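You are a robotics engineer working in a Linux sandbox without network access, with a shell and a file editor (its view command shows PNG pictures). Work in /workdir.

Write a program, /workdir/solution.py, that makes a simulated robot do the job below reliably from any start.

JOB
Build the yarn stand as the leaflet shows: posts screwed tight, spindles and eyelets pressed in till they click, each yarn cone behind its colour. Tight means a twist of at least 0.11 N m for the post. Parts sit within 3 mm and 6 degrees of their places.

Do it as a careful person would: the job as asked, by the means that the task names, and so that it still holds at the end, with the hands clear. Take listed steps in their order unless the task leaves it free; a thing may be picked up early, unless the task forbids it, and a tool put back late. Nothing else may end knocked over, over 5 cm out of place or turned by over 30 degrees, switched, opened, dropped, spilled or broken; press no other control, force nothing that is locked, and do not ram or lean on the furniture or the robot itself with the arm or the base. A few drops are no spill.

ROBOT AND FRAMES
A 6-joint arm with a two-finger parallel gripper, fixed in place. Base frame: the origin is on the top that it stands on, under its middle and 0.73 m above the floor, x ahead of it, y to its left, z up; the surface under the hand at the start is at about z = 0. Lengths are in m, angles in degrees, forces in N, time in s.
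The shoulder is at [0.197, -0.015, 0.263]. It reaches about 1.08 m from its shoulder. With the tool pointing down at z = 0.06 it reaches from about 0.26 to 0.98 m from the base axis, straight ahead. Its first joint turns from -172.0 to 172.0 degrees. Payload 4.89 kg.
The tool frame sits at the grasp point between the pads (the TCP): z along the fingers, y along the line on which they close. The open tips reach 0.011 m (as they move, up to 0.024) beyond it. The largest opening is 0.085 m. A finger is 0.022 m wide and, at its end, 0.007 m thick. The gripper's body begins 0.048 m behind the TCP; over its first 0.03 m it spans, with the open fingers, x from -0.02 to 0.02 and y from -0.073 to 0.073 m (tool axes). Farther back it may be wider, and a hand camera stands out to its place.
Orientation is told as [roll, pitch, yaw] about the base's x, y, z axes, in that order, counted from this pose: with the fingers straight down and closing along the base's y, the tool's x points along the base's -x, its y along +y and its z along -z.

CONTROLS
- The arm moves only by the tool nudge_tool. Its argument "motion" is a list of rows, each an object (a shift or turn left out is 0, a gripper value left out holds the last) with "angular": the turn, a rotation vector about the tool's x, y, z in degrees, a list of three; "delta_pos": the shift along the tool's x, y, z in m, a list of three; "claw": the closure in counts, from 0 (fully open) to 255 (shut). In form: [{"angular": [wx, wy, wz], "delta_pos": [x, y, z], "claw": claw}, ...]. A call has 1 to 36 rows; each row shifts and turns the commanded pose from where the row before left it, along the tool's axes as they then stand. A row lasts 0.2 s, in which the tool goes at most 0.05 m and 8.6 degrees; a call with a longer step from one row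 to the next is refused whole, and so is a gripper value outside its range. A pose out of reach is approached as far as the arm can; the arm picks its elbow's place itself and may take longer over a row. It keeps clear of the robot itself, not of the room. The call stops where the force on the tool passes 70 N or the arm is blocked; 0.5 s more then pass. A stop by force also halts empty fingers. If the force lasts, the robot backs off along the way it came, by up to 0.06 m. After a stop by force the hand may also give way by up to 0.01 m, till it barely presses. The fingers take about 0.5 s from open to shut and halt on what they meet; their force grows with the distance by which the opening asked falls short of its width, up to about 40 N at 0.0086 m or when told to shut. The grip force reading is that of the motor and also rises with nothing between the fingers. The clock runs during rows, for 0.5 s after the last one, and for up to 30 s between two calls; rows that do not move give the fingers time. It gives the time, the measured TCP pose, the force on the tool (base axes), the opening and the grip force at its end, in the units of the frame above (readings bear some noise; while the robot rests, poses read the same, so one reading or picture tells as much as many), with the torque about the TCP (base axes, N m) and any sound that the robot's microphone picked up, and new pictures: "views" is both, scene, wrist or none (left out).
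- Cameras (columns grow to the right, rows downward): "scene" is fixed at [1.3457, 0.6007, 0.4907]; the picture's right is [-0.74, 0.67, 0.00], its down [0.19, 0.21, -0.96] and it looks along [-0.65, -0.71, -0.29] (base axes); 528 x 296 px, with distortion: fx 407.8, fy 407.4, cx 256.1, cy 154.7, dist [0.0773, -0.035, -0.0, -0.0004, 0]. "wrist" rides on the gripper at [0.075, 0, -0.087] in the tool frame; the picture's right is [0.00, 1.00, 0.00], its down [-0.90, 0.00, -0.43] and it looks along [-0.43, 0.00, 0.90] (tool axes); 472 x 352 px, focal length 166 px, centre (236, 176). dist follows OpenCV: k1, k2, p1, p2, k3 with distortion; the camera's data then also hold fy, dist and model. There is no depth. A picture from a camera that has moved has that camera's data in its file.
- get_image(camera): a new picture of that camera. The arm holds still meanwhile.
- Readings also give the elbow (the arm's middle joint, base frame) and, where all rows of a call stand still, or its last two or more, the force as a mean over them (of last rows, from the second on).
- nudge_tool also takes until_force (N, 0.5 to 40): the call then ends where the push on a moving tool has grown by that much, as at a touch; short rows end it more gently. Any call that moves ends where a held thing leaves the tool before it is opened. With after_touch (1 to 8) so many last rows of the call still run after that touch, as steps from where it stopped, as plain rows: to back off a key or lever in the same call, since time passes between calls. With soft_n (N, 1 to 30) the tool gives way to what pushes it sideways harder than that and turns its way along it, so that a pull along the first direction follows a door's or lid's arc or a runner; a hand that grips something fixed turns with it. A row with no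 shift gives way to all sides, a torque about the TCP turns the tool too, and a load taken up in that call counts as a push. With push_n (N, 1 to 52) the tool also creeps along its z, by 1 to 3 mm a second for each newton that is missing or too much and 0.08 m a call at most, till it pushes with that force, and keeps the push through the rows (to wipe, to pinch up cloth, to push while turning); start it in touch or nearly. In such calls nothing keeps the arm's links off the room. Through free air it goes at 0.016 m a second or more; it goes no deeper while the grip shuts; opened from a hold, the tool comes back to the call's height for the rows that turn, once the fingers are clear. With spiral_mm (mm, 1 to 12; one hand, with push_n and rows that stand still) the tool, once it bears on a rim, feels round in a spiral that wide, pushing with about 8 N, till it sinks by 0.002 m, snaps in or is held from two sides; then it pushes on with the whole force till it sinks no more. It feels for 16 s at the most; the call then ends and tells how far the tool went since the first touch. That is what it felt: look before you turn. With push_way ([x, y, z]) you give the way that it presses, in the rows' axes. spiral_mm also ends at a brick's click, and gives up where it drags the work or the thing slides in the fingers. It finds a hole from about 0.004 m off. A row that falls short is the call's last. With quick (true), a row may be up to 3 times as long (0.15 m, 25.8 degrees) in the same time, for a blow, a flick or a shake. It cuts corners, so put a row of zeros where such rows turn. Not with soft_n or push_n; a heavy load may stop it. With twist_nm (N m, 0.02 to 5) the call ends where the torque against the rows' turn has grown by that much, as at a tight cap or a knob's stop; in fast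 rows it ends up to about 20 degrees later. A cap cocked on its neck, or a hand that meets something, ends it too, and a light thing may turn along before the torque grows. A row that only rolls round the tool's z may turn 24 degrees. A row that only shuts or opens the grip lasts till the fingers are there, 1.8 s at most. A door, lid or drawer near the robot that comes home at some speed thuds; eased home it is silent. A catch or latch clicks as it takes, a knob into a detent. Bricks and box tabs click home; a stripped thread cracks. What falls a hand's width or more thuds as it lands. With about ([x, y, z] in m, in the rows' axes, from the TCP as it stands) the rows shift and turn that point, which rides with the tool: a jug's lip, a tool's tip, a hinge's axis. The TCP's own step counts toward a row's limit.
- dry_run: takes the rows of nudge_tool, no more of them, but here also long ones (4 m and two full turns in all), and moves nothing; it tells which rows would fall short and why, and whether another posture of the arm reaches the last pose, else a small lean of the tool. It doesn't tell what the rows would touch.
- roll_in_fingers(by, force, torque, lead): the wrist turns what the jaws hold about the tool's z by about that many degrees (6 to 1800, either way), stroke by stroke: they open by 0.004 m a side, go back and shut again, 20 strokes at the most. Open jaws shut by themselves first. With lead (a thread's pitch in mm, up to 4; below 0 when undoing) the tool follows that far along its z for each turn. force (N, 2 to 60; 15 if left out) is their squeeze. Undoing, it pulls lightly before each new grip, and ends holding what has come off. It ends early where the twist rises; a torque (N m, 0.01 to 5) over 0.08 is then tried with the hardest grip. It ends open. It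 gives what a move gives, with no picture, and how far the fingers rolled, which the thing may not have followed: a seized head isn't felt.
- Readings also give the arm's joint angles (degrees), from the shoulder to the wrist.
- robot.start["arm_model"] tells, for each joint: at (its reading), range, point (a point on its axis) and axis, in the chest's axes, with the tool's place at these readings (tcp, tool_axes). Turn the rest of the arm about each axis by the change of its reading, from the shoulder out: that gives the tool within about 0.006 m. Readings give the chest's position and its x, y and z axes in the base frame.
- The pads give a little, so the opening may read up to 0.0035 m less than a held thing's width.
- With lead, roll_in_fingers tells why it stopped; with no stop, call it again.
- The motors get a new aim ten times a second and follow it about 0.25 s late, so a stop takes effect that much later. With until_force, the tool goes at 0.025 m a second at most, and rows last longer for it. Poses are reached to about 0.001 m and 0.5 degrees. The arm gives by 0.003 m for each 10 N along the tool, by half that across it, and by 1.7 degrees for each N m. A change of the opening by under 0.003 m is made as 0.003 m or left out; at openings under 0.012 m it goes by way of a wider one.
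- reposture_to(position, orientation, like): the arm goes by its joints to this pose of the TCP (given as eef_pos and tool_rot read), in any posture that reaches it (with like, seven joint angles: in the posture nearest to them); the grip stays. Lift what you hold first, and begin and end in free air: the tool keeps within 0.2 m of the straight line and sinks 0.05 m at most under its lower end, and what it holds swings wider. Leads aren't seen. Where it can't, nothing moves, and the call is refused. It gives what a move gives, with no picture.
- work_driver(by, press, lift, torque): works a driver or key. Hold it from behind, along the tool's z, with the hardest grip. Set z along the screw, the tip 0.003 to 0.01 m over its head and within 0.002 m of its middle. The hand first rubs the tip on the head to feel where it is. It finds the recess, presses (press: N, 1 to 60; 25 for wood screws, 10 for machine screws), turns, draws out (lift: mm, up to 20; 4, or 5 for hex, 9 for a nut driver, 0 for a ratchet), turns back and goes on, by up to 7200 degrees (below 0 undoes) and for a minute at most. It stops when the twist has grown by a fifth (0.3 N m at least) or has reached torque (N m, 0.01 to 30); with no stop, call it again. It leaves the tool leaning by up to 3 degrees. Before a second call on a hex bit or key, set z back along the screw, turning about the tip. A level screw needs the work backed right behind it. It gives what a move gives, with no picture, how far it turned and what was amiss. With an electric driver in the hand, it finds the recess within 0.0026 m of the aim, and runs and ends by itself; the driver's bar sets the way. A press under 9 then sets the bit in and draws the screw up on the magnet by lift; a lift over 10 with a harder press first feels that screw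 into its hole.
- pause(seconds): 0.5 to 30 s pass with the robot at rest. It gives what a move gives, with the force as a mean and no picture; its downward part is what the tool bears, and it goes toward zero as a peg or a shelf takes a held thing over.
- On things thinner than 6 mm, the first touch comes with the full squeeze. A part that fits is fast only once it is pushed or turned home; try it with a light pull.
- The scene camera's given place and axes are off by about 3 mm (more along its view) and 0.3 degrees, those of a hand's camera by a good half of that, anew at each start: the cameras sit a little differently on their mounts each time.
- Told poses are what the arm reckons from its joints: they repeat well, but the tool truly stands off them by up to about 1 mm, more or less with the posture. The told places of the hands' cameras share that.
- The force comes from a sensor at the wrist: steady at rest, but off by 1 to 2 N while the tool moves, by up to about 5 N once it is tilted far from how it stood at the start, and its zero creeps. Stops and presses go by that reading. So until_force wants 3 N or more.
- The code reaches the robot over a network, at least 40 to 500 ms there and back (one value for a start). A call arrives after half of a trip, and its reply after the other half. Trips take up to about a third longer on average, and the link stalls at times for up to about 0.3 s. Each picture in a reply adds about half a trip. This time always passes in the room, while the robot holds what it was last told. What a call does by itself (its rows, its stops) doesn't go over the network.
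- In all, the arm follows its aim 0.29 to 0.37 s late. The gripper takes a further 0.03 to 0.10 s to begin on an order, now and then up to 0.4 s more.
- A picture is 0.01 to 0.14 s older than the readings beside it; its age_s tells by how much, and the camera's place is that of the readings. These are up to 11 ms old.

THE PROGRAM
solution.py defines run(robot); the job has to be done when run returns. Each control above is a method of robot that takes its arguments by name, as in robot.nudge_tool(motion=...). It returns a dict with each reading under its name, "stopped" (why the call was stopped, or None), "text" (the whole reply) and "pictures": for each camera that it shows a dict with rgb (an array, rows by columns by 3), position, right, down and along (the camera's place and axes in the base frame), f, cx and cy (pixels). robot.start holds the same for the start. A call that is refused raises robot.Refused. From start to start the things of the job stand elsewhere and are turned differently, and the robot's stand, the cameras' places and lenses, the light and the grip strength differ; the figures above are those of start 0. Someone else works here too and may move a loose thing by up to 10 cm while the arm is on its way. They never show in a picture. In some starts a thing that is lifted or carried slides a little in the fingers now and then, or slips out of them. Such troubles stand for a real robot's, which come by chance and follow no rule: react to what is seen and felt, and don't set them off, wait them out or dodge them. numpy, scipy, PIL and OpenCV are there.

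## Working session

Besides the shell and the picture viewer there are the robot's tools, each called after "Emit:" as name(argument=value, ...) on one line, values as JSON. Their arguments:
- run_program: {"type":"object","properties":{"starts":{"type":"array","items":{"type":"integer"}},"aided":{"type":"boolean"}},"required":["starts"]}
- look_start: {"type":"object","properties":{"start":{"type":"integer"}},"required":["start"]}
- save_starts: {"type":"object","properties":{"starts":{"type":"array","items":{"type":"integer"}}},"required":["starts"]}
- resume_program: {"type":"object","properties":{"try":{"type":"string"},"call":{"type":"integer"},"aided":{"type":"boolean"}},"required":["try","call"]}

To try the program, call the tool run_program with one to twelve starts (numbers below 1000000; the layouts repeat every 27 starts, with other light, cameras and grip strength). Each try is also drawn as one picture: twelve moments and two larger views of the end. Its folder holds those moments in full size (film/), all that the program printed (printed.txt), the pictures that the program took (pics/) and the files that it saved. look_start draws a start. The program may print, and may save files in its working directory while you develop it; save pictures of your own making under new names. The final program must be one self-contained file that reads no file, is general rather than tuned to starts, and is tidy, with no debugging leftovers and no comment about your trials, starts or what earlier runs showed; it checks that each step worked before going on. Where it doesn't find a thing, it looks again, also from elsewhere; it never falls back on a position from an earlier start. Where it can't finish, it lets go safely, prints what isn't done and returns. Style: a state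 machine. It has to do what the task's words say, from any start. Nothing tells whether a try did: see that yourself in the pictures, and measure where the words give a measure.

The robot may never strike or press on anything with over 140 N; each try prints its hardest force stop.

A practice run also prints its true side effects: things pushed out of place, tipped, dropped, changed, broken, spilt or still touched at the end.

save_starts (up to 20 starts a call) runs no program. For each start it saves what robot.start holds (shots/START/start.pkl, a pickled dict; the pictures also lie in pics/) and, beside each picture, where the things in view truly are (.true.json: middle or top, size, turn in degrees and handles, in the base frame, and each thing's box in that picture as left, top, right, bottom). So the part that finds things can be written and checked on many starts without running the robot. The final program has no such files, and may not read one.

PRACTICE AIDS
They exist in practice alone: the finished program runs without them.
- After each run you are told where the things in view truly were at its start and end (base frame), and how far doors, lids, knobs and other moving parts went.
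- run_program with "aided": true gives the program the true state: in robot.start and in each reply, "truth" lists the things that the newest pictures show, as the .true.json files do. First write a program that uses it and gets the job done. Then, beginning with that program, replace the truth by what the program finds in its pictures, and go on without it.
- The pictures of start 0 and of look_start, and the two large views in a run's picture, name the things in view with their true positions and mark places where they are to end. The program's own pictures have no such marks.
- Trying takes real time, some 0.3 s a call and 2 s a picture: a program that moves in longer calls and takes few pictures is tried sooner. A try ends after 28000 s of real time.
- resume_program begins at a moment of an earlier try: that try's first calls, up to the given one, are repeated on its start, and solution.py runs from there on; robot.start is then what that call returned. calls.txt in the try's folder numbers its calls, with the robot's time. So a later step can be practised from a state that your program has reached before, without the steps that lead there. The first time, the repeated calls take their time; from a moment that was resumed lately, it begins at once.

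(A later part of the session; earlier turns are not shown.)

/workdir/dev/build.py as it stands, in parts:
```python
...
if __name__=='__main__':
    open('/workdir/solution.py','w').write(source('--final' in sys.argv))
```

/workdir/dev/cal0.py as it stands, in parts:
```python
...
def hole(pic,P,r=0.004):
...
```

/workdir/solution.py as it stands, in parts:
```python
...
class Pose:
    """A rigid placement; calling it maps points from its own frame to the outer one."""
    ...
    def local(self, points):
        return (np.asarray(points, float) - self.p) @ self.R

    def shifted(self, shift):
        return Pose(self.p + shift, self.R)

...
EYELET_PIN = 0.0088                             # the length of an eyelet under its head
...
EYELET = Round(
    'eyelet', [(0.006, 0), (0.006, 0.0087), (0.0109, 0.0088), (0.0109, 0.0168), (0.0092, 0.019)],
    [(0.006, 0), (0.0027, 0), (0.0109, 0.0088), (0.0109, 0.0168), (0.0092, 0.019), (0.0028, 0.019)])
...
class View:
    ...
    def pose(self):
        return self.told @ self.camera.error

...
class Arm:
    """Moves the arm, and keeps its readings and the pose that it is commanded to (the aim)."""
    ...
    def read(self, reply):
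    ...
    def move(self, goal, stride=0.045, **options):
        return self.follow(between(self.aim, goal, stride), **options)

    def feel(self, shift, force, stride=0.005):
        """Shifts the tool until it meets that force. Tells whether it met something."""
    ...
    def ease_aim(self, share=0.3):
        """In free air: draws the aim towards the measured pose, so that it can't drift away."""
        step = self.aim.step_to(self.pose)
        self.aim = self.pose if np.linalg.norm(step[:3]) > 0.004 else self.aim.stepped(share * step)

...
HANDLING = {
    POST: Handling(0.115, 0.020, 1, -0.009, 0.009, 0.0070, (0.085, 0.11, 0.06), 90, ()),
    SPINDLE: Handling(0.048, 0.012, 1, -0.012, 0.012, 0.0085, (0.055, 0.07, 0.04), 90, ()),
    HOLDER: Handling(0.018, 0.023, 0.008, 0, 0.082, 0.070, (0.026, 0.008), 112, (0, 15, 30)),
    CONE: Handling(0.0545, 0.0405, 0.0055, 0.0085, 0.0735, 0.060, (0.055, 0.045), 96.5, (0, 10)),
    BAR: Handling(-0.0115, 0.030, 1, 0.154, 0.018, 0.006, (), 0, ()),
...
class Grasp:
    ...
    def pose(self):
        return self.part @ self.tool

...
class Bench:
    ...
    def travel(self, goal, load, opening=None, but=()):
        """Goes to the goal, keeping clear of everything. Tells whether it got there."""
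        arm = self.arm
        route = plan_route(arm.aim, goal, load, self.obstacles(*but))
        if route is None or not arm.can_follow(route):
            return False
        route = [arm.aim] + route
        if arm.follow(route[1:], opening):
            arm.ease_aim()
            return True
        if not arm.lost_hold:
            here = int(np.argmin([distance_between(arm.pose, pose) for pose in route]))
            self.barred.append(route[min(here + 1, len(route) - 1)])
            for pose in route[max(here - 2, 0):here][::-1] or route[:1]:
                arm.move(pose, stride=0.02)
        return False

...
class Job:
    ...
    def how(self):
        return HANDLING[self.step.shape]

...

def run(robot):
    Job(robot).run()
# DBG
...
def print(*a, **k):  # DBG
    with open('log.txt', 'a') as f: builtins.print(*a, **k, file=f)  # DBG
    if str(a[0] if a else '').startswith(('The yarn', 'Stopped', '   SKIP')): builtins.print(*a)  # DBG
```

```bash
cd /workdir && grep -v "# DBG" dev/src/e_arm.py | sed -n 60,215p
```

```text
        if SHORTEST_SPAN < span < LONGEST_SPAN:
            break
        tool = tool.shifted(outward * (0.005 if span <= SHORTEST_SPAN else -0.005))
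    return tool


def pointing(position, yaw, axis=-Z):
    return Pose(position, swing(-Z, axis) @ turn(Z, yaw) @ DOWN)


def yaw_of(tool):
    ahead = swing(tool.axis, -Z) @ -tool.R[:, 0]
    return np.degrees(np.arctan2(ahead[1], ahead[0]))


def between(a, b, stride=0.045, twist=8.0):
    """Poses on the way from a to b, turning the way round that the last joint allows."""
    (first_a, last_a, _), (first_b, last_b, _) = posture(a), posture(b)
    spin = wrap(first_b - first_a) - (last_b - last_a)
    spin += wrap(yaw_of(b) - yaw_of(a) - spin)
    count = int(max(np.linalg.norm(b.p - a.p) / stride,
                    (abs(spin) + 1.3 * angle(a.axis, b.axis)) / twist)) + 1
    return [pointing(a.p + t * (b.p - a.p), yaw_of(a) + t * spin, unit(a.axis + t * (b.axis - a.axis)))
            for t in np.arange(1, count + 1) / count]


def rows_through(poses):
    steps = [a.step_to(b) for a, b in zip(poses, poses[1:])]
    return [{'delta_pos': s[:3].round(6).tolist(), 'angular': np.degrees(s[3:]).round(4).tolist()}
            for s in steps]


class Arm:
    """Moves the arm, and keeps its readings and the pose that it is commanded to (the aim)."""

    def __init__(self, robot):
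        self.robot, self.camera, self.clicked = robot, Camera(), False
        self.read(robot.start)
        self.aim = self.pose

    def read(self, reply):
        attitude = Rotation.from_euler('xyz', reply['tool_rot'], degrees=True).as_matrix()
        self.pose = Pose(reply['eef_pos'], attitude @ DOWN)
        self.force = np.array(reply.get('mean force', reply['wrist_force']))
        self.torque = np.array(reply['ft_torque'])
        self.opening, self.roll = reply['opening'], reply['joint angles'][-1]
        self.stopped = (reply['stopped'] or reply.get('out of reach, approached as far as the arm can')
                        or next((remark for remark in reply if 'leant on' in remark), None))
        self.lost_hold = 'left the tool' in (self.stopped or '')
        self.clicked |= any(sound in str(reply.get('heard')) for sound in ('snap', 'click'))

    def look(self):
        reply = self.robot.get_image(camera='wrist')
        view = View(reply['pictures']['wrist'], self.opening, self.camera)
        return view

    def follow(self, poses, opening=None, **options):
        """Runs through the poses, one row each. Tells whether it got to the end."""
        for first in range(0, len(poses), 36):
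            part = poses[first:first + 36]
            rows = rows_through([self.aim] + part)
            if opening is not None:
                rows[0]['claw'] = self.claw(opening)
            self.read(self.robot.nudge_tool(motion=rows, **options))
            if self.stopped:
                self.aim = self.pose
                return False
            self.aim = part[-1]
        return True

    def move(self, goal, stride=0.045, **options):
        return self.follow(between(self.aim, goal, stride), **options)

    def feel(self, shift, force, stride=0.005):
        """Shifts the tool until it meets that force. Tells whether it met something."""
        start = self.aim
        if self.move(start.shifted(shift), stride, until_force=force):
            return False
        if 'force on the tool changed' in self.stopped:
            way = unit(shift)
            self.aim = start.shifted(way * ((self.pose.p - start.p) @ way))
        return True

    def ease_aim(self, share=0.3):
        """In free air: draws the aim towards the measured pose, so that it can't drift away."""
        step = self.aim.step_to(self.pose)
        self.aim = self.pose if np.linalg.norm(step[:3]) > 0.004 else self.aim.stepped(share * step)

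    def rest(self):
        self.read(self.robot.pause(seconds=0.5))

    def grip(self, opening):
        self.read(self.robot.nudge_tool(motion=[{'claw': self.claw(opening)}]))

    @staticmethod
    def claw(opening):
        return int(np.clip(round(255 * (1 - opening / FULL_OPENING)), 0, 255))

    def can_follow(self, route):
        """Tells whether the arm could run through these poses, as far as its own build goes."""
        every = len(route) // 30 + 1
        poses = [self.aim] + route[every - 1:-1:every] + route[-1:]
        try:
            reply = self.robot.dry_run(motion=rows_through(poses))
        except self.robot.Refused:
            return True
        return not reply.get('would fall short')
```

```bash
cd /workdir && cat > dev/exp_134.py <<'E'

def run(robot):
    np.set_printoptions(precision=2, suppress=True, linewidth=200)
    arm = Arm(robot); how = HANDLING[EYELET]
    def truth():
        r = robot.get_image(camera='wrist')
        t = r['truth']
        bar = next((x for x in t if x['name'] == 'guide bar'), None)
        eyes = [x for x in t if x['name'] == 'eyelet']
        eye = min(eyes, key=lambda x: np.linalg.norm(np.array(x['centre']) - arm.pose.p))
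        return bar, eye
    bar, eye = truth()
    print({k: v for k, v in bar.items() if k != 'box'}); print({k: v for k, v in eye.items() if k != 'box'})
    print('tool', arm.pose.p * 1000, arm.pose.axis, arm.force)
    c = np.array(bar['centre']); hole = c + np.array([-0.105, 0, 0.007 - EYELET_PIN])
    foot = np.array(eye['centre']) - 0.0095 * Z
    g = arm.pose.local(foot)
    print('hole', hole * 1000, 'foot', foot * 1000, 'grip', g * 1000)
    R = arm.pose.R
    def tool_for(h, off=0): return Pose(hole + h * Z + off - R @ g, R)
    def height(): return arm.pose(g)[2] - hole[2]
    for off in [(0, 0), (0, 0), (1, 0), (-1, 0), (0, 1), (0, -1), (2, 0), (-2, 0), (0, 2), (0, -2), (1.5, 1.5), (-1.5, -1.5), (3, 0), (3, 0), (3, 0), (3, 0), (3, 0), (3, 0)]:
        offset = np.r_[off, 0] / 1000
        arm.move(tool_for(how.entry + 0.012), stride=0.02)
        print(off, 'hover pose-aim', (arm.pose.p - arm.aim.p) * 1000, end=' ')
        trim = np.zeros(3)
        for gap in (0.008, 0.0055, 0.0035):
            arm.move(tool_for(how.entry + gap, offset + trim), stride=0.01)
            miss = (hole + offset - arm.pose(g)) * [1, 1, 0]
            trim += np.clip(0.8 * miss, -0.001, 0.001)
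            print(miss[:2] * 1000, end='')
        print()
        for force in (4, 7):
            if height() > how.inside:
                arm.feel(-(height() - how.inside + 0.007) * Z, force, stride=0.0015)
                b, e = truth()
                print('     h %.1f' % (height() * 1000), 'foot-hole', (arm.pose(g) - hole)[:2] * 1000, 'true', (np.array(e['centre']) - 0.0095 * Z - hole) * 1000, 'bar', (np.array(b['centre']) - c) * 1000, arm.force, (arm.stopped or '')[:50])
        arm.move(arm.aim.shifted(0.006 * Z + max(0.008 - height(), 0) * Z), stride=0.003)
E
python - <<'E'
s=open('/workdir/dev/final_040.py').read()
s=s[:s.index('\ndef run(robot):')]+open('/workdir/dev/exp_134.py').read()
open('/workdir/solution.py','w').write(s)
E
sed -n 655,662p runs/040_start134/calls.txt
```

```text
655 1041.0 s nudge_tool
656 1041.3 s get_image
657 1043.4 s nudge_tool
658 1043.8 s get_image
659 1045.2 s nudge_tool
660 1046.3 s nudge_tool
661 1047.3 s nudge_tool
662 1049.3 s nudge_tool
```

Emit:
resume_program(try="040_start134", call=657, aided=true)

```text
start 134: the program ran to its end; ended at 1235 s after 163 calls; force stops 0; side effects: ys eyelet1 is still touched; picture: runs/042_start134/film.png
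truly, at the start (base frame, m): cone holder middle [0.538, -0.379, 0.027], turned 80.0 degrees; yarn cone middle [0.98, -0.325, 0.051], turned -101.0 degrees; cone holder middle [0.192, -0.348, 0.019], turned -82.0 degrees; yarn cone middle [0.88, -0.242, 0.051], turned -180.0 degrees; cone holder middle [0.499, -0.026, 0.019], turned 174.0 degrees; yarn cone middle [0.88, -0.342, 0.051], turned -180.0 degrees; cone holder middle [0.181, -0.195, 0.019], turned -19.0 degrees; yarn cone middle [0.965, -0.242, 0.051], turned -180.0 degrees; guide bar middle [0.635, -0.157, 0.015], turned -180.0 degrees; post middle [0.79, -0.387, 0.095], turned -180.0 degrees; post middle [0.72, -0.387, 0.095], turned -180.0 degrees; cone spindle middle [0.395, -0.172, 0.057], turned -180.0 degrees; cone spindle middle [0.395, -0.242, 0.057], turned -180.0 degrees; cone spindle middle [0.335, -0.172, 0.057], turned -180.0 degrees; cone spindle middle [0.335, -0.242, 0.057], turned -180.0 degrees; eyelet middle [0.985, -0.16, 0.02], turned -180.0 degrees
truly, at the end (base frame, m): cone holder middle [0.745, -0.28, 0.049], turned 60.0 degrees; yarn cone middle [0.744, -0.28, 0.081], turned -81.0 degrees; cone holder middle [0.675, -0.28, 0.049], turned -29.0 degrees; yarn cone middle [0.674, -0.279, 0.081], turned -170.0 degrees; cone holder middle [0.536, -0.28, 0.049], turned 64.0 degrees; yarn cone middle [0.605, -0.28, 0.081], turned 61.0 degrees; cone holder middle [0.606, -0.279, 0.049], turned 11.0 degrees; yarn cone middle [0.536, -0.281, 0.081], turned 79.0 degrees; guide bar middle [0.64, -0.28, 0.177], turned 180.0 degrees; post middle [0.473, -0.279, 0.105], turned 174.0 degrees; post middle [0.809, -0.28, 0.105], turned -165.0 degrees; eyelet middle [0.538, -0.28, 0.199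], turned -180.0 degrees; eyelet middle [0.605, -0.28, 0.185], turned 180.0 degrees; eyelet middle [0.675, -0.28, 0.185], turned 180.0 degrees; eyelet middle [0.745, -0.28, 0.185], turned 180.0 degrees; stand base middle [0.641, -0.268, 0.019], turned 180.0 degrees
. 0. 0.] [-1.7 -3.9  0.3] stopped in row 4: the force on the tool changed by
(-1.5, -1.5) hover pose-aim [-1.  -0.2  0.4] [1.1 0.8][-0.2  0.1][-0.03 -0.  ]
     h 8.6 foot-hole [-1.8 -1.3] true [-2.  -2.   9.3] bar [0. 0. 0.] [-1.2 -3.3  0.3] stopped in row 5: the force on the tool changed by
     h 8.6 foot-hole [-1.9 -1.3] true [-2.  -1.   9.3] bar [0. 0. 0.] [-1.1 -3.   0.3] stopped in row 4: the force on the tool changed by
(3, 0) hover pose-aim [-1.1  0.5 -0.2] [1.3 0.4][0. 0.][ 0.17 -0.1 ]
     h 8.8 foot-hole [2.9 0. ] true [3.  0.  9.3] bar [0. 0. 0.] [-1.3 -3.3  1.7] stopped in row 6: the force on the tool changed by
     h 8.8 foot-hole [ 2.9 -0.1] true [3.  0.  9.3] bar [0. 0. 0.] [-1.2 -3.2  1.1] stopped in row 4: the force on the tool changed by
(3, 0) hover pose-aim [-1.3  0.3 -0.7] [ 1.  -0.2][0.57 0.7 ][ 0.17 -0.5 ]
     h 8.7 foot-hole [3.  0.3] true [3.  0.  9.3] bar [0. 0. 0.] [-2.3 -3.5  0.6] stopped in row 5: the force on the tool changed by
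     h 8.7 foot-hole [3.  0.2] true [3.  0.  9.3] bar [0. 0. 0.] [-1.9 -3.3  0.7] stopped in row 4: the force on the tool changed by
(3, 0) hover pose-aim [-1.4 -0.7 -0.2] [1.  0.2][1.07 0.1 ][-0.23 -0.5 ]
     h 8.6 foot-hole [3.4 0.1] true [3.  0.  9.3] bar [0. 0. 0.] [-1.2 -3.2  0.6] stopped in row 5: the force on the tool changed by
     h 8.6 foot-hole [3.33 0.  ] true [3.  0.  9.3] bar [0. 0. 0.] [-1.5 -2.5  0.6] stopped in row 4: the force on the tool changed by
(3, 0) hover pose-aim [-1.7  0.4 -0.4] [1.8 0. ][0.37 0.2 ][0.37 0.2 ]
     h 8.6 foot-hole [ 2.33 -0.3 ] true [3.  0.  9.3] bar [0. 0. 0.] [-1.5 -2.9  1. ] stopped in row 5: the force on the tool changed by
     h 8.6 foot-hole [ 2.43 -0.5 ] true [3.  0.  9.3] bar [0. 0. 0.] [-1.3 -2.8  1. ] stopped in row 4: the force on the tool changed by
(3, 0) hover pose-aim [-2.2 -0.2 -0.4] [1.9 0.3][ 0.8 -0.2][0.67 0.8 ]
     h 8.7 foot-hole [ 2.23 -0.6 ] true [ 2.  -1.   9.3] bar [0. 0. 0.] [-1.2 -3.   0.3] stopped in row 5: the force on the tool changed by
     h 8.7 foot-hole [ 2.33 -0.8 ] true [ 3.  -1.   9.3] bar [0. 0. 0.] [-1.2 -2.9  0.7] stopped in row 4: the force on the tool changed by
(3, 0) hover pose-aim [-2.  -0.1 -0. ] [2.4 0.3][ 1.67 -0.  ][0.27 0.5 ]
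     h 8.6 foot-hole [ 2.73 -0.4 ] true [ 3.  -1.   9.3] bar [0. 0. 0.] [-1.8 -2.4  1.2] stopped in row 6: the force on the tool changed by
     h 8.6 foot-hole [ 2.83 -0.5 ] true [ 3.  -1.   9.3] bar [0. 0. 0.] [-2.  -2.8  1.3] stopped in row 4: the force on the tool changed by
```

```bash
cd /workdir && cp dev/final_040.py solution.py; head -48 runs/042_start134/printed.txt | cut -c1-170
```

```text
{'name': 'guide bar', 'centre': [0.64, -0.28, 0.177], 'size': [0.37, 0.03, 0.014], 'yaw': 180.0, 'tilt': 0, 'foot_top_z': [0.17, 0.184]}
{'name': 'eyelet', 'centre': [0.535, -0.28, 0.204], 'size': [0.022, 0.022, 0.019], 'yaw': 180.0, 'tilt': 0, 'foot_top_z': [0.195, 0.214]}
tool [ 535.9 -279.6  232.3] [ 0.12 -0.   -0.99] [-1.3 -2.9  0. ]
hole [ 535.  -280.   175.2] foot [ 535.  -280.   194.5] grip [ 5.56 -0.4  37.4 ]
(0, 0) hover pose-aim [-0.1  0.2  0.8] [-0.1 -0.1][ 0.3 -0.2][-0.13  0.7 ]
     h 7.7 foot-hole [ 0.2 -0.7] true [ 0.  -1.   8.3] bar [0. 0. 0.] [-1.  -2.5  1. ] stopped in row 6: the force on the tool changed by
     h 7.7 foot-hole [ 0.3 -0.7] true [ 0.  -1.   8.3] bar [0. 0. 0.] [-1.2 -2.8  0.7] stopped in row 4: the force on the tool changed by
(0, 0) hover pose-aim [ 0.3 -0.7  0.2] [-0.3  0.7][ 0.27 -0.4 ][ 0.07 -0.2 ]
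     h 7.1 foot-hole [0. 0.] true [0.  0.  7.3] bar [0. 0. 0.] [-1.  -2.6  0.8] stopped in row 7: the force on the tool changed by
     h 7.1 foot-hole [ 0.1 -0.1] true [0.  0.  7.3] bar [0. 0. 0.] [-0.9 -2.7  1.2] stopped in row 4: the force on the tool changed by
(1, 0) hover pose-aim [ 0.   0.3 -0.5] [-0.2  0.4][-0.1  0.2][ 0.47 -0.6 ]
     h 7.6 foot-hole [0.9 0.4] true [1.  0.  8.3] bar [0. 0. 0.] [-1.6 -3.   0.8] stopped in row 6: the force on the tool changed by
     h 7.5 foot-hole [0.83 0.3 ] true [1.  0.  7.3] bar [0. 0. 0.] [-1.4 -2.6  1.3] stopped in row 4: the force on the tool changed by
(-1, 0) hover pose-aim [ 1.   0.4 -0.2] [-0.5  0. ][0.3 0.4][-0.63  0.1 ]
     h 7.1 foot-hole [0.  0.2] true [0.  0.  7.3] bar [0. 0. 0.] [-1.5 -2.5  0.3] stopped in row 7: the force on the tool changed by
     h 0.9 foot-hole [-0.5  0. ] true [0.  0.  1.3] bar [0. 0. 0.] [-0.8 -1.9  3.4] 
(0, 1) hover pose-aim [ 0.8 -0.3 -0.5] [0.  0.2][-0.13 -0.1 ][-0.13  0.1 ]
     h 7.2 foot-hole [0.33 0.6 ] true [0.  1.  7.3] bar [0. 0. 0.] [-1.7 -3.   0.6] stopped in row 7: the force on the tool changed by
     h 0.9 foot-hole [0.1 0.9] true [0.  1.  1.3] bar [0. 0. 0.] [-1.8 -2.6  4.2] 
(0, -1) hover pose-aim [-0.6 -0.7 -0.4] [0.2 0.3][-0.03  0.3 ][0.07 0.2 ]
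     h 7.8 foot-hole [-0.47 -0.7 ] true [ 0.  -1.   8.3] bar [0. 0. 0.] [-1.3 -2.6  0.8] stopped in row 6: the force on the tool changed by
     h 7.8 foot-hole [-0.4 -0.8] true [ 0.  -1.   8.3] bar [0. 0. 0.] [-1.2 -2.9  0.9] stopped in row 4: the force on the tool changed by
(2, 0) hover pose-aim [-0.3 -0.5 -0. ] [0.  0.6][ 0.57 -0.2 ][-0.03  0.6 ]
     h 8.4 foot-hole [1.73 0.  ] true [2.  0.  8.3] bar [0. 0. 0.] [-1.5 -2.5  0.4] stopped in row 5: the force on the tool changed by
     h 8.4 foot-hole [ 1.73 -0.1 ] true [2.  0.  8.3] bar [0. 0. 0.] [-1.5 -2.6  0.8] stopped in row 4: the force on the tool changed by
(-2, 0) hover pose-aim [-0.7  0.  -0.2] [0.  0.4][ 0.6 -0.8][-0.3  0.6]
     h 8.1 foot-hole [-1.3 -0.7] true [-1.  -1.   8.3] bar [0. 0. 0.] [-1.2 -2.8  0.4] stopped in row 6: the force on the tool changed by
     h 8.1 foot-hole [-1.4 -0.7] true [-1.  -1.   8.3] bar [0. 0. 0.] [-0.8 -2.7  0.5] stopped in row 4: the force on the tool changed by
(0, 2) hover pose-aim [-1.1 -0.3 -0.2] [0.9 0.1][-0.23  0.2 ][-0.2  0.4]
     h 7.6 foot-hole [0.03 1.8 ] true [0.  2.  8.3] bar [0. 0. 0.] [-1.4 -3.8  0.2] stopped in row 6: the force on the tool changed by
     h 7.3 foot-hole [0.03 1.6 ] true [0.  1.  7.3] bar [0. 0. 0.] [-1.6 -3.3  0.5] stopped in row 4: the force on the tool changed by
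(0, -2) hover pose-aim [-0.6  0.  -0.3] [0.4 0. ][0.4 0. ][ 0.47 -0.  ]
     h 8.7 foot-hole [-0.3 -2.2] true [ 0.  -2.   9.3] bar [0. 0. 0.] [-1.8 -3.   0.4] stopped in row 6: the force on the tool changed by
     h 8.7 foot-hole [-0.27 -2.4 ] true [ 0.  -2.   9.3] bar [0. 0. 0.] [-1.7 -3.2  0.7] stopped in row 4: the force on the tool changed by
(1.5, 1.5) hover pose-aim [-0.6  0.4 -0.3] [0.2 0.3][ 1.07 -0.6 ][0.47 0.5 ]
     h 7.9 foot-hole [1.1 0.9] true [1.  1.  8.3] bar [0. 0. 0.] [-1.8 -3.6  0.5] stopped in row 6: the force on the tool changed by
     h 7.8 foot-hole [1.03 0.8 ] true [1.  1.  8.3] bar [0. 0. 0.] [-1.7 -3.9  0.3] stopped in row 4: the force on the tool changed by
(-1.5, -1.5) hover pose-aim [-1.  -0.2  0.4] [1.1 0.8][-0.2  0.1][-0.03 -0.  ]
     h 8.6 foot-hole [-1.8 -1.3] true [-2.  -2.   9.3] bar [0. 0. 0.] [-1.2 -3.3  0.3] stopped in row 5: the force on the tool changed by
     h 8.6 foot-hole [-1.9 -1.3] true [-2.  -1.   9.3] bar [0. 0. 0.] [-1.1 -3.   0.3] stopped in row 4: the force on the tool changed by
(3, 0) hover pose-aim [-1.1  0.5 -0.2] [1.3 0.4][0. 0.][ 0.17 -0.1 ]
     h 8.8 foot-hole [2.9 0. ] true [3.  0.  9.3] bar [0. 0. 0.] [-1.3 -3.3  1.7] stopped in row 6: the force on the tool changed by
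     h 8.8 foot-hole [ 2.9 -0.1] true [3.  0.  9.3] bar [0. 0. 0.] [-1.2 -3.2  1.1] stopped in row 4: the force on the tool changed by
(3, 0) hover pose-aim [-1.3  0.3 -0.7] [ 1.  -0.2][0.57 0.7 ][ 0.17 -0.5 ]
     h 8.7 foot-hole [3.  0.3] true [3.  0.  9.3] bar [0. 0. 0.] [-2.3 -3.5  0.6] stopped in row 5: the force on the tool changed by
     h 8.7 foot-hole [3.  0.2] true [3.  0.  9.3] bar [0. 0. 0.] [-1.9 -3.3  0.7] stopped in row 4: the force on the tool changed by
(3, 0) hover pose-aim [-1.4 -0.7 -0.2] [1.  0.2][1.07 0.1 ][-0.23 -0.5 ]
     h 8.6 foot-hole [3.4 0.1] true [3.  0.  9.3] bar [0. 0. 0.] [-1.2 -3.2  0.6] stopped in row 5: the force on the tool changed by
```

```bash
cd /workdir && python - <<'E'
e=open('/workdir/dev/exp_134.py').read()
e=e.replace("for force in (4, 7):","for force in (4, 7, 12, 18):").replace("        trim = np.zeros(3)\n","        arm.ease_aim()\n        trim = np.zeros(3)\n")
e=e.replace("(3, 0), (3, 0), (3, 0), (3, 0), (3, 0), (3, 0)]","(3, 0), (3, 0), (-3, 0), (0, 3), (4, 0), (0,0), (0,0)]")
e=e.replace("""                b, e = truth()
                print('     h %.1f' % (height() * 1000), 'foot-hole', (arm.pose(g) - hole)[:2] * 1000, 'true', (np.array(e['centre']) - 0.0095 * Z - hole) * 1000, 'bar', (np.array(b['centre']) - c) * 1000, arm.force, (arm.stopped or '')[:50])
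""","""                print('     %d N h %.1f' % (force, height() * 1000), (arm.pose(g) - hole)[:2] * 1000, end='')
        b, e = truth()
        print('\\n       true-model', (np.array(e['centre']) - 0.0095 * Z - arm.pose(g)) * 1000, e['tilt'], 'bar', (np.array(b['centre']) - c) * 1000, arm.force, arm.clicked)
""")
s=open('/workdir/dev/final_040.py').read()
open('/workdir/solution.py','w').write(s[:s.index('\ndef run(robot):')]+e)
E
```

```text
(no output)
```

Emit:
resume_program(try="040_start134", call=657, aided=true)

```text
start 134: the program ran to its end; ended at 1277 s after 170 calls; force stops 0; side effects: ys eyelet1 is still touched; picture: runs/043_start134/film.png
truly, at the start (base frame, m): cone holder middle [0.538, -0.379, 0.027], turned 80.0 degrees; yarn cone middle [0.98, -0.325, 0.051], turned -101.0 degrees; cone holder middle [0.192, -0.348, 0.019], turned -82.0 degrees; yarn cone middle [0.88, -0.242, 0.051], turned -180.0 degrees; cone holder middle [0.499, -0.026, 0.019], turned 174.0 degrees; yarn cone middle [0.88, -0.342, 0.051], turned -180.0 degrees; cone holder middle [0.181, -0.195, 0.019], turned -19.0 degrees; yarn cone middle [0.965, -0.242, 0.051], turned -180.0 degrees; guide bar middle [0.635, -0.157, 0.015], turned -180.0 degrees; post middle [0.79, -0.387, 0.095], turned -180.0 degrees; post middle [0.72, -0.387, 0.095], turned -180.0 degrees; cone spindle middle [0.395, -0.172, 0.057], turned -180.0 degrees; cone spindle middle [0.395, -0.242, 0.057], turned -180.0 degrees; cone spindle middle [0.335, -0.172, 0.057], turned -180.0 degrees; cone spindle middle [0.335, -0.242, 0.057], turned -180.0 degrees; eyelet middle [0.985, -0.16, 0.02], turned -180.0 degrees
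truly, at the end (base frame, m): cone holder middle [0.745, -0.28, 0.049], turned 60.0 degrees; yarn cone middle [0.744, -0.28, 0.081], turned -81.0 degrees; cone holder middle [0.675, -0.28, 0.049], turned -29.0 degrees; yarn cone middle [0.674, -0.279, 0.081], turned -170.0 degrees; cone holder middle [0.535, -0.28, 0.049], turned 64.0 degrees; yarn cone middle [0.605, -0.281, 0.081], turned 61.0 degrees; cone holder middle [0.606, -0.28, 0.049], turned 11.0 degrees; yarn cone middle [0.536, -0.281, 0.081], turned 79.0 degrees; guide bar middle [0.64, -0.28, 0.177], turned 180.0 degrees; post middle [0.472, -0.28, 0.105], turned 174.0 degrees; post middle [0.808, -0.28, 0.105], turned -165.0 degrees; eyelet middle [0.531, -0.28, 0.202], turned -180.0 degrees; eyelet middle [0.605, -0.28, 0.185], turned -180.0 degrees; eyelet middle [0.675, -0.28, 0.185], turned -180.0 degrees; eyelet middle [0.745, -0.28, 0.185], turned -180.0 degrees; stand base middle [0.64, -0.268, 0.019], turned 180.0 degrees
.63  0.1 ]
       true-model [-0.37 -0.1   0.2 ] 8 bar [1. 0. 0.] [-1.  -3.4  0.6] False
(0, 2) hover pose-aim [-0.5  0.  -0.5] [ 0.6 -0.4][0.2  0.23][0.2  0.63]
     4 N h 7.7 [-0.1   1.67]     7 N h 7.6 [0.   1.57]     12 N h 7.0 [0.6  1.57]     18 N h 6.2 [1.76 1.5 ]
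       true-model [-1.76 -0.5   1.11] 18 bar [0. 0. 0.] [ 1.4 -2.3 14.3] False
(0, -2) hover pose-aim [-0.6  0.3  0.3] [0.4 0.4][ 0.5  -0.07][-0.5  -0.47]
     4 N h 7.5 [ 0.5  -1.63]     7 N h 7.7 [ 0.4  -2.03]     12 N h 7.6 [ 0.5  -2.03]     18 N h 7.5 [ 1.4 -2.7]
       true-model [-2.4 -0.3  1.8] 23 bar [0. 0. 0.] [-0.7 -2.5  1.5] False
(1.5, 1.5) hover pose-aim [-0.6 -0.2 -0.5] [ 0.43 -0.23][ 0.73 -0.43][0.03 0.77]
     4 N h 5.0 [2.47 0.83]
       true-model [-2.47  0.17  1.3 ] 23 bar [0. 0. 0.] [-1.  -3.2  0.5] False
(-1.5, -1.5) hover pose-aim [-1.  -0.2 -0.5] [-0.07 -0.03][0.93 0.37][-0.47 -0.03]
     4 N h 7.7 [-0.93 -1.37]     7 N h 7.7 [-1.03 -1.17]     12 N h 7.7 [-0.77 -1.57]     18 N h 6.8 [ 0.53 -1.5 ]
       true-model [-2.53 -0.5   2.5 ] 31 bar [0. 0. 0.] [ 1.1 -0.7 16.8] False
(3, 0) hover pose-aim [-0.8  0.  -0.3] [0.57 0.  ][-0.27 -0.5 ][0.53 0.1 ]
     4 N h 5.6 [ 2.73 -0.3 ]
       true-model [-2.73 -0.7   1.7 ] 32 bar [0. 0. 0.] [-1.7 -2.8  1. ] False
(3, 0) hover pose-aim [-1.6  0.1  0.2] [0.37 0.37][-0.27 -0.2 ][0.73 0.3 ]
     4 N h 5.4 [ 2.77 -0.5 ]
       true-model [-2.77 -0.5   2.9 ] 32 bar [0. 0. 0.] [-1.1 -2.9  1.2] False
(-3, 0) hover pose-aim [-0.3  0.1 -0.5] [0.23 0.23][-0.1   0.13][-0.    0.13]
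     4 N h 7.4 [-3.1   0.07]     7 N h 7.4 [-3.1  -0.03]     12 N h 7.4 [-3.  -0.1]     18 N h 7.1 [-2.3  -0.33]
       true-model [-2.7   0.33  2.2 ] 37 bar [0. 0. 0.] [ 0.8 -0.3 17.3] False
(0, 3) hover pose-aim [-0.5  0.8 -0.5] [0.6 0.2][0.8  0.13][-0.2  -0.47]
     4 N h 7.0 [0.5  2.87]     7 N h 7.0 [0.6  2.77]     12 N h 6.3 [1.1  2.57]
       true-model [-3.1   0.43  2.99] 44 bar [0. 0. 0.] [-1.6 -3.1  0.5] False
(4, 0) hover pose-aim [-0.4  0.1 -0.6] [0.87 0.3 ][-0.17 -0.5 ][-0.27 -0.2 ]
     4 N h 4.4 [ 4.33 -0.7 ]
       true-model [-3.33 -0.3   2.9 ] 43 bar [0. 0. 0.] [-1.3 -2.7  0.5] False
(0, 0) hover pose-aim [-0.9 -0.5 -0.3] [0.77 0.5 ][-0.17 -0.1 ][-0.23 -0.1 ]
     4 N h 5.7 [0.73 0.2 ]
       true-model [-3.73 -0.2   3.6 ] 43 bar [0. 0. 0.] [-1.3 -2.4  1.1] False
(0, 0) hover pose-aim [-1.1 -0.1  0.2] [0.67 0.1 ][-0.33 -0.2 ][-0.33 -0.3 ]
     4 N h 6.3 [ 0.03 -0.4 ]
       true-model [-4.03 -0.6   3.  ] 43 bar [0. 0. 0.] [-1.5 -2.6  1.3] False
```

```bash
cd /workdir && cp dev/final_040.py solution.py; tail -n +5 runs/043_start134/printed.txt | cut -c1-170
```

```text
(0, 0) hover pose-aim [-0.1  0.2  0.8] [-0.1 -0.1][ 0.37 -0.1 ][-0.3  0.9]
     4 N h 7.8 [ 0.3 -0.8]     7 N h 7.8 [ 0.4 -0.8]     12 N h 7.7 [ 0.37 -0.73]     18 N h 7.6 [ 0.37 -0.83]
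       true-model [-0.37 -0.17  0.7 ] 0 bar [0. 0. 0.] [-2.  -3.   1.5] False
(0, 0) hover pose-aim [ 0.3 -0.4  0.3] [-0.17  0.53][ 0.23 -0.57][-0.07  0.63]
     4 N h 7.8 [ 0.27 -0.63]     7 N h 7.8 [ 0.47 -0.73]     12 N h 0.9 [ 0.27 -0.33]
       true-model [-0.27  0.33  0.4 ] 0 bar [0. 0. 0.] [-1.6 -1.6  5.2] False
(1, 0) hover pose-aim [ 0.2  0.  -1.1] [0.77 0.07][-0.03 -0.43][-0.43  0.37]
     4 N h 7.9 [ 1.33 -0.47]     7 N h 7.9 [ 1.33 -0.57]     12 N h 7.9 [ 1.33 -0.77]     18 N h 8.0 [ 1.37 -0.9 ]
       true-model [-0.37 -0.1   0.3 ] 0 bar [0. 0. 0.] [-1.3 -2.3  1.8] False
(-1, 0) hover pose-aim [-0.5  0.2 -0.9] [0.43 0.2 ][-0.47 -0.1 ][0.53 0.4 ]
     4 N h 8.0 [-1.13 -0.5 ]     7 N h 7.4 [-0.53 -0.2 ]     12 N h 7.3 [-0.24 -0.53]     18 N h 0.8 [-0.87  0.16]
       true-model [-0.13 -0.16  0.5 ] 1 bar [0. 0. 0.] [ 1.9 -1.1  4. ] False
(0, 1) hover pose-aim [-1.  -0.5 -1.1] [ 0.6  -0.03][0.6 0. ][-0.3 -0.6]
     4 N h 7.5 [0.5  0.73]     7 N h 7.5 [0.4 0.6]     12 N h 1.0 [-0.17  1.13]
       true-model [ 0.17 -0.13  0.3 ] 2 bar [0. 0. 0.] [-1.1 -2.5  3.9] False
(0, -1) hover pose-aim [-0.6 -0.4  0.6] [ 0.6  -0.83][0.   0.17][0.2 0.2]
     4 N h 8.6 [ 0.  -1.4]     7 N h 8.6 [ 0.1  -1.57]     12 N h 8.6 [ 0.1 -1.8]     18 N h 8.4 [ 0.4 -1.9]
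       true-model [-0.4 -0.1  0.9] 1 bar [1. 0. 0.] [-1.3 -2.6  0.9] False
(2, 0) hover pose-aim [-0.8  0.  -0.1] [ 0.2  -0.13][ 0.6 -0.1][0.5 0.1]
     4 N h 7.9 [ 1.5  -0.07]     7 N h 8.0 [ 1.5  -0.17]     12 N h 8.0 [ 1.5  -0.37]     18 N h 8.1 [ 1.5  -0.57]
       true-model [-0.5  -0.43  0.2 ] 1 bar [1. 0. 0.] [-1.2 -3.   1.4] False
(-2, 0) hover pose-aim [-1.  -0.4 -0.6] [ 0.6  -0.23][0.2  0.37][0.2  0.77]
     4 N h 8.5 [-2.   -0.27]     7 N h 8.5 [-2.   -0.47]     12 N h 8.4 [-1.9  -0.37]     18 N h 8.1 [-1.63  0.1 ]
       true-model [-0.37 -0.1   0.2 ] 8 bar [1. 0. 0.] [-1.  -3.4  0.6] False
(0, 2) hover pose-aim [-0.5  0.  -0.5] [ 0.6 -0.4][0.2  0.23][0.2  0.63]
     4 N h 7.7 [-0.1   1.67]     7 N h 7.6 [0.   1.57]     12 N h 7.0 [0.6  1.57]     18 N h 6.2 [1.76 1.5 ]
       true-model [-1.76 -0.5   1.11] 18 bar [0. 0. 0.] [ 1.4 -2.3 14.3] False
(0, -2) hover pose-aim [-0.6  0.3  0.3] [0.4 0.4][ 0.5  -0.07][-0.5  -0.47]
     4 N h 7.5 [ 0.5  -1.63]     7 N h 7.7 [ 0.4  -2.03]     12 N h 7.6 [ 0.5  -2.03]     18 N h 7.5 [ 1.4 -2.7]
       true-model [-2.4 -0.3  1.8] 23 bar [0. 0. 0.] [-0.7 -2.5  1.5] False
(1.5, 1.5) hover pose-aim [-0.6 -0.2 -0.5] [ 0.43 -0.23][ 0.73 -0.43][0.03 0.77]
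     4 N h 5.0 [2.47 0.83]
       true-model [-2.47  0.17  1.3 ] 23 bar [0. 0. 0.] [-1.  -3.2  0.5] False
(-1.5, -1.5) hover pose-aim [-1.  -0.2 -0.5] [-0.07 -0.03][0.93 0.37][-0.47 -0.03]
     4 N h 7.7 [-0.93 -1.37]     7 N h 7.7 [-1.03 -1.17]     12 N h 7.7 [-0.77 -1.57]     18 N h 6.8 [ 0.53 -1.5 ]
       true-model [-2.53 -0.5   2.5 ] 31 bar [0. 0. 0.] [ 1.1 -0.7 16.8] False
(3, 0) hover pose-aim [-0.8  0.  -0.3] [0.57 0.  ][-0.27 -0.5 ][0.53 0.1 ]
     4 N h 5.6 [ 2.73 -0.3 ]
       true-model [-2.73 -0.7   1.7 ] 32 bar [0. 0. 0.] [-1.7 -2.8  1. ] False
(3, 0) hover pose-aim [-1.6  0.1  0.2] [0.37 0.37][-0.27 -0.2 ][0.73 0.3 ]
     4 N h 5.4 [ 2.77 -0.5 ]
       true-model [-2.77 -0.5   2.9 ] 32 bar [0. 0. 0.] [-1.1 -2.9  1.2] False
(-3, 0) hover pose-aim [-0.3  0.1 -0.5] [0.23 0.23][-0.1   0.13][-0.    0.13]
     4 N h 7.4 [-3.1   0.07]     7 N h 7.4 [-3.1  -0.03]     12 N h 7.4 [-3.  -0.1]     18 N h 7.1 [-2.3  -0.33]
       true-model [-2.7   0.33  2.2 ] 37 bar [0. 0. 0.] [ 0.8 -0.3 17.3] False
(0, 3) hover pose-aim [-0.5  0.8 -0.5] [0.6 0.2][0.8  0.13][-0.2  -0.47]
     4 N h 7.0 [0.5  2.87]     7 N h 7.0 [0.6  2.77]     12 N h 6.3 [1.1  2.57]
       true-model [-3.1   0.43  2.99] 44 bar [0. 0. 0.] [-1.6 -3.1  0.5] False
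(4, 0) hover pose-aim [-0.4  0.1 -0.6] [0.87 0.3 ][-0.17 -0.5 ][-0.27 -0.2 ]
     4 N h 4.4 [ 4.33 -0.7 ]
       true-model [-3.33 -0.3   2.9 ] 43 bar [0. 0. 0.] [-1.3 -2.7  0.5] False
(0, 0) hover pose-aim [-0.9 -0.5 -0.3] [0.77 0.5 ][-0.17 -0.1 ][-0.23 -0.1 ]
     4 N h 5.7 [0.73 0.2 ]
       true-model [-3.73 -0.2   3.6 ] 43 bar [0. 0. 0.] [-1.3 -2.4  1.1] False
(0, 0) hover pose-aim [-1.1 -0.1  0.2] [0.67 0.1 ][-0.33 -0.2 ][-0.33 -0.3 ]
     4 N h 6.3 [ 0.03 -0.4 ]
       true-model [-4.03 -0.6   3.  ] 43 bar [0. 0. 0.] [-1.5 -2.6  1.3] False
```

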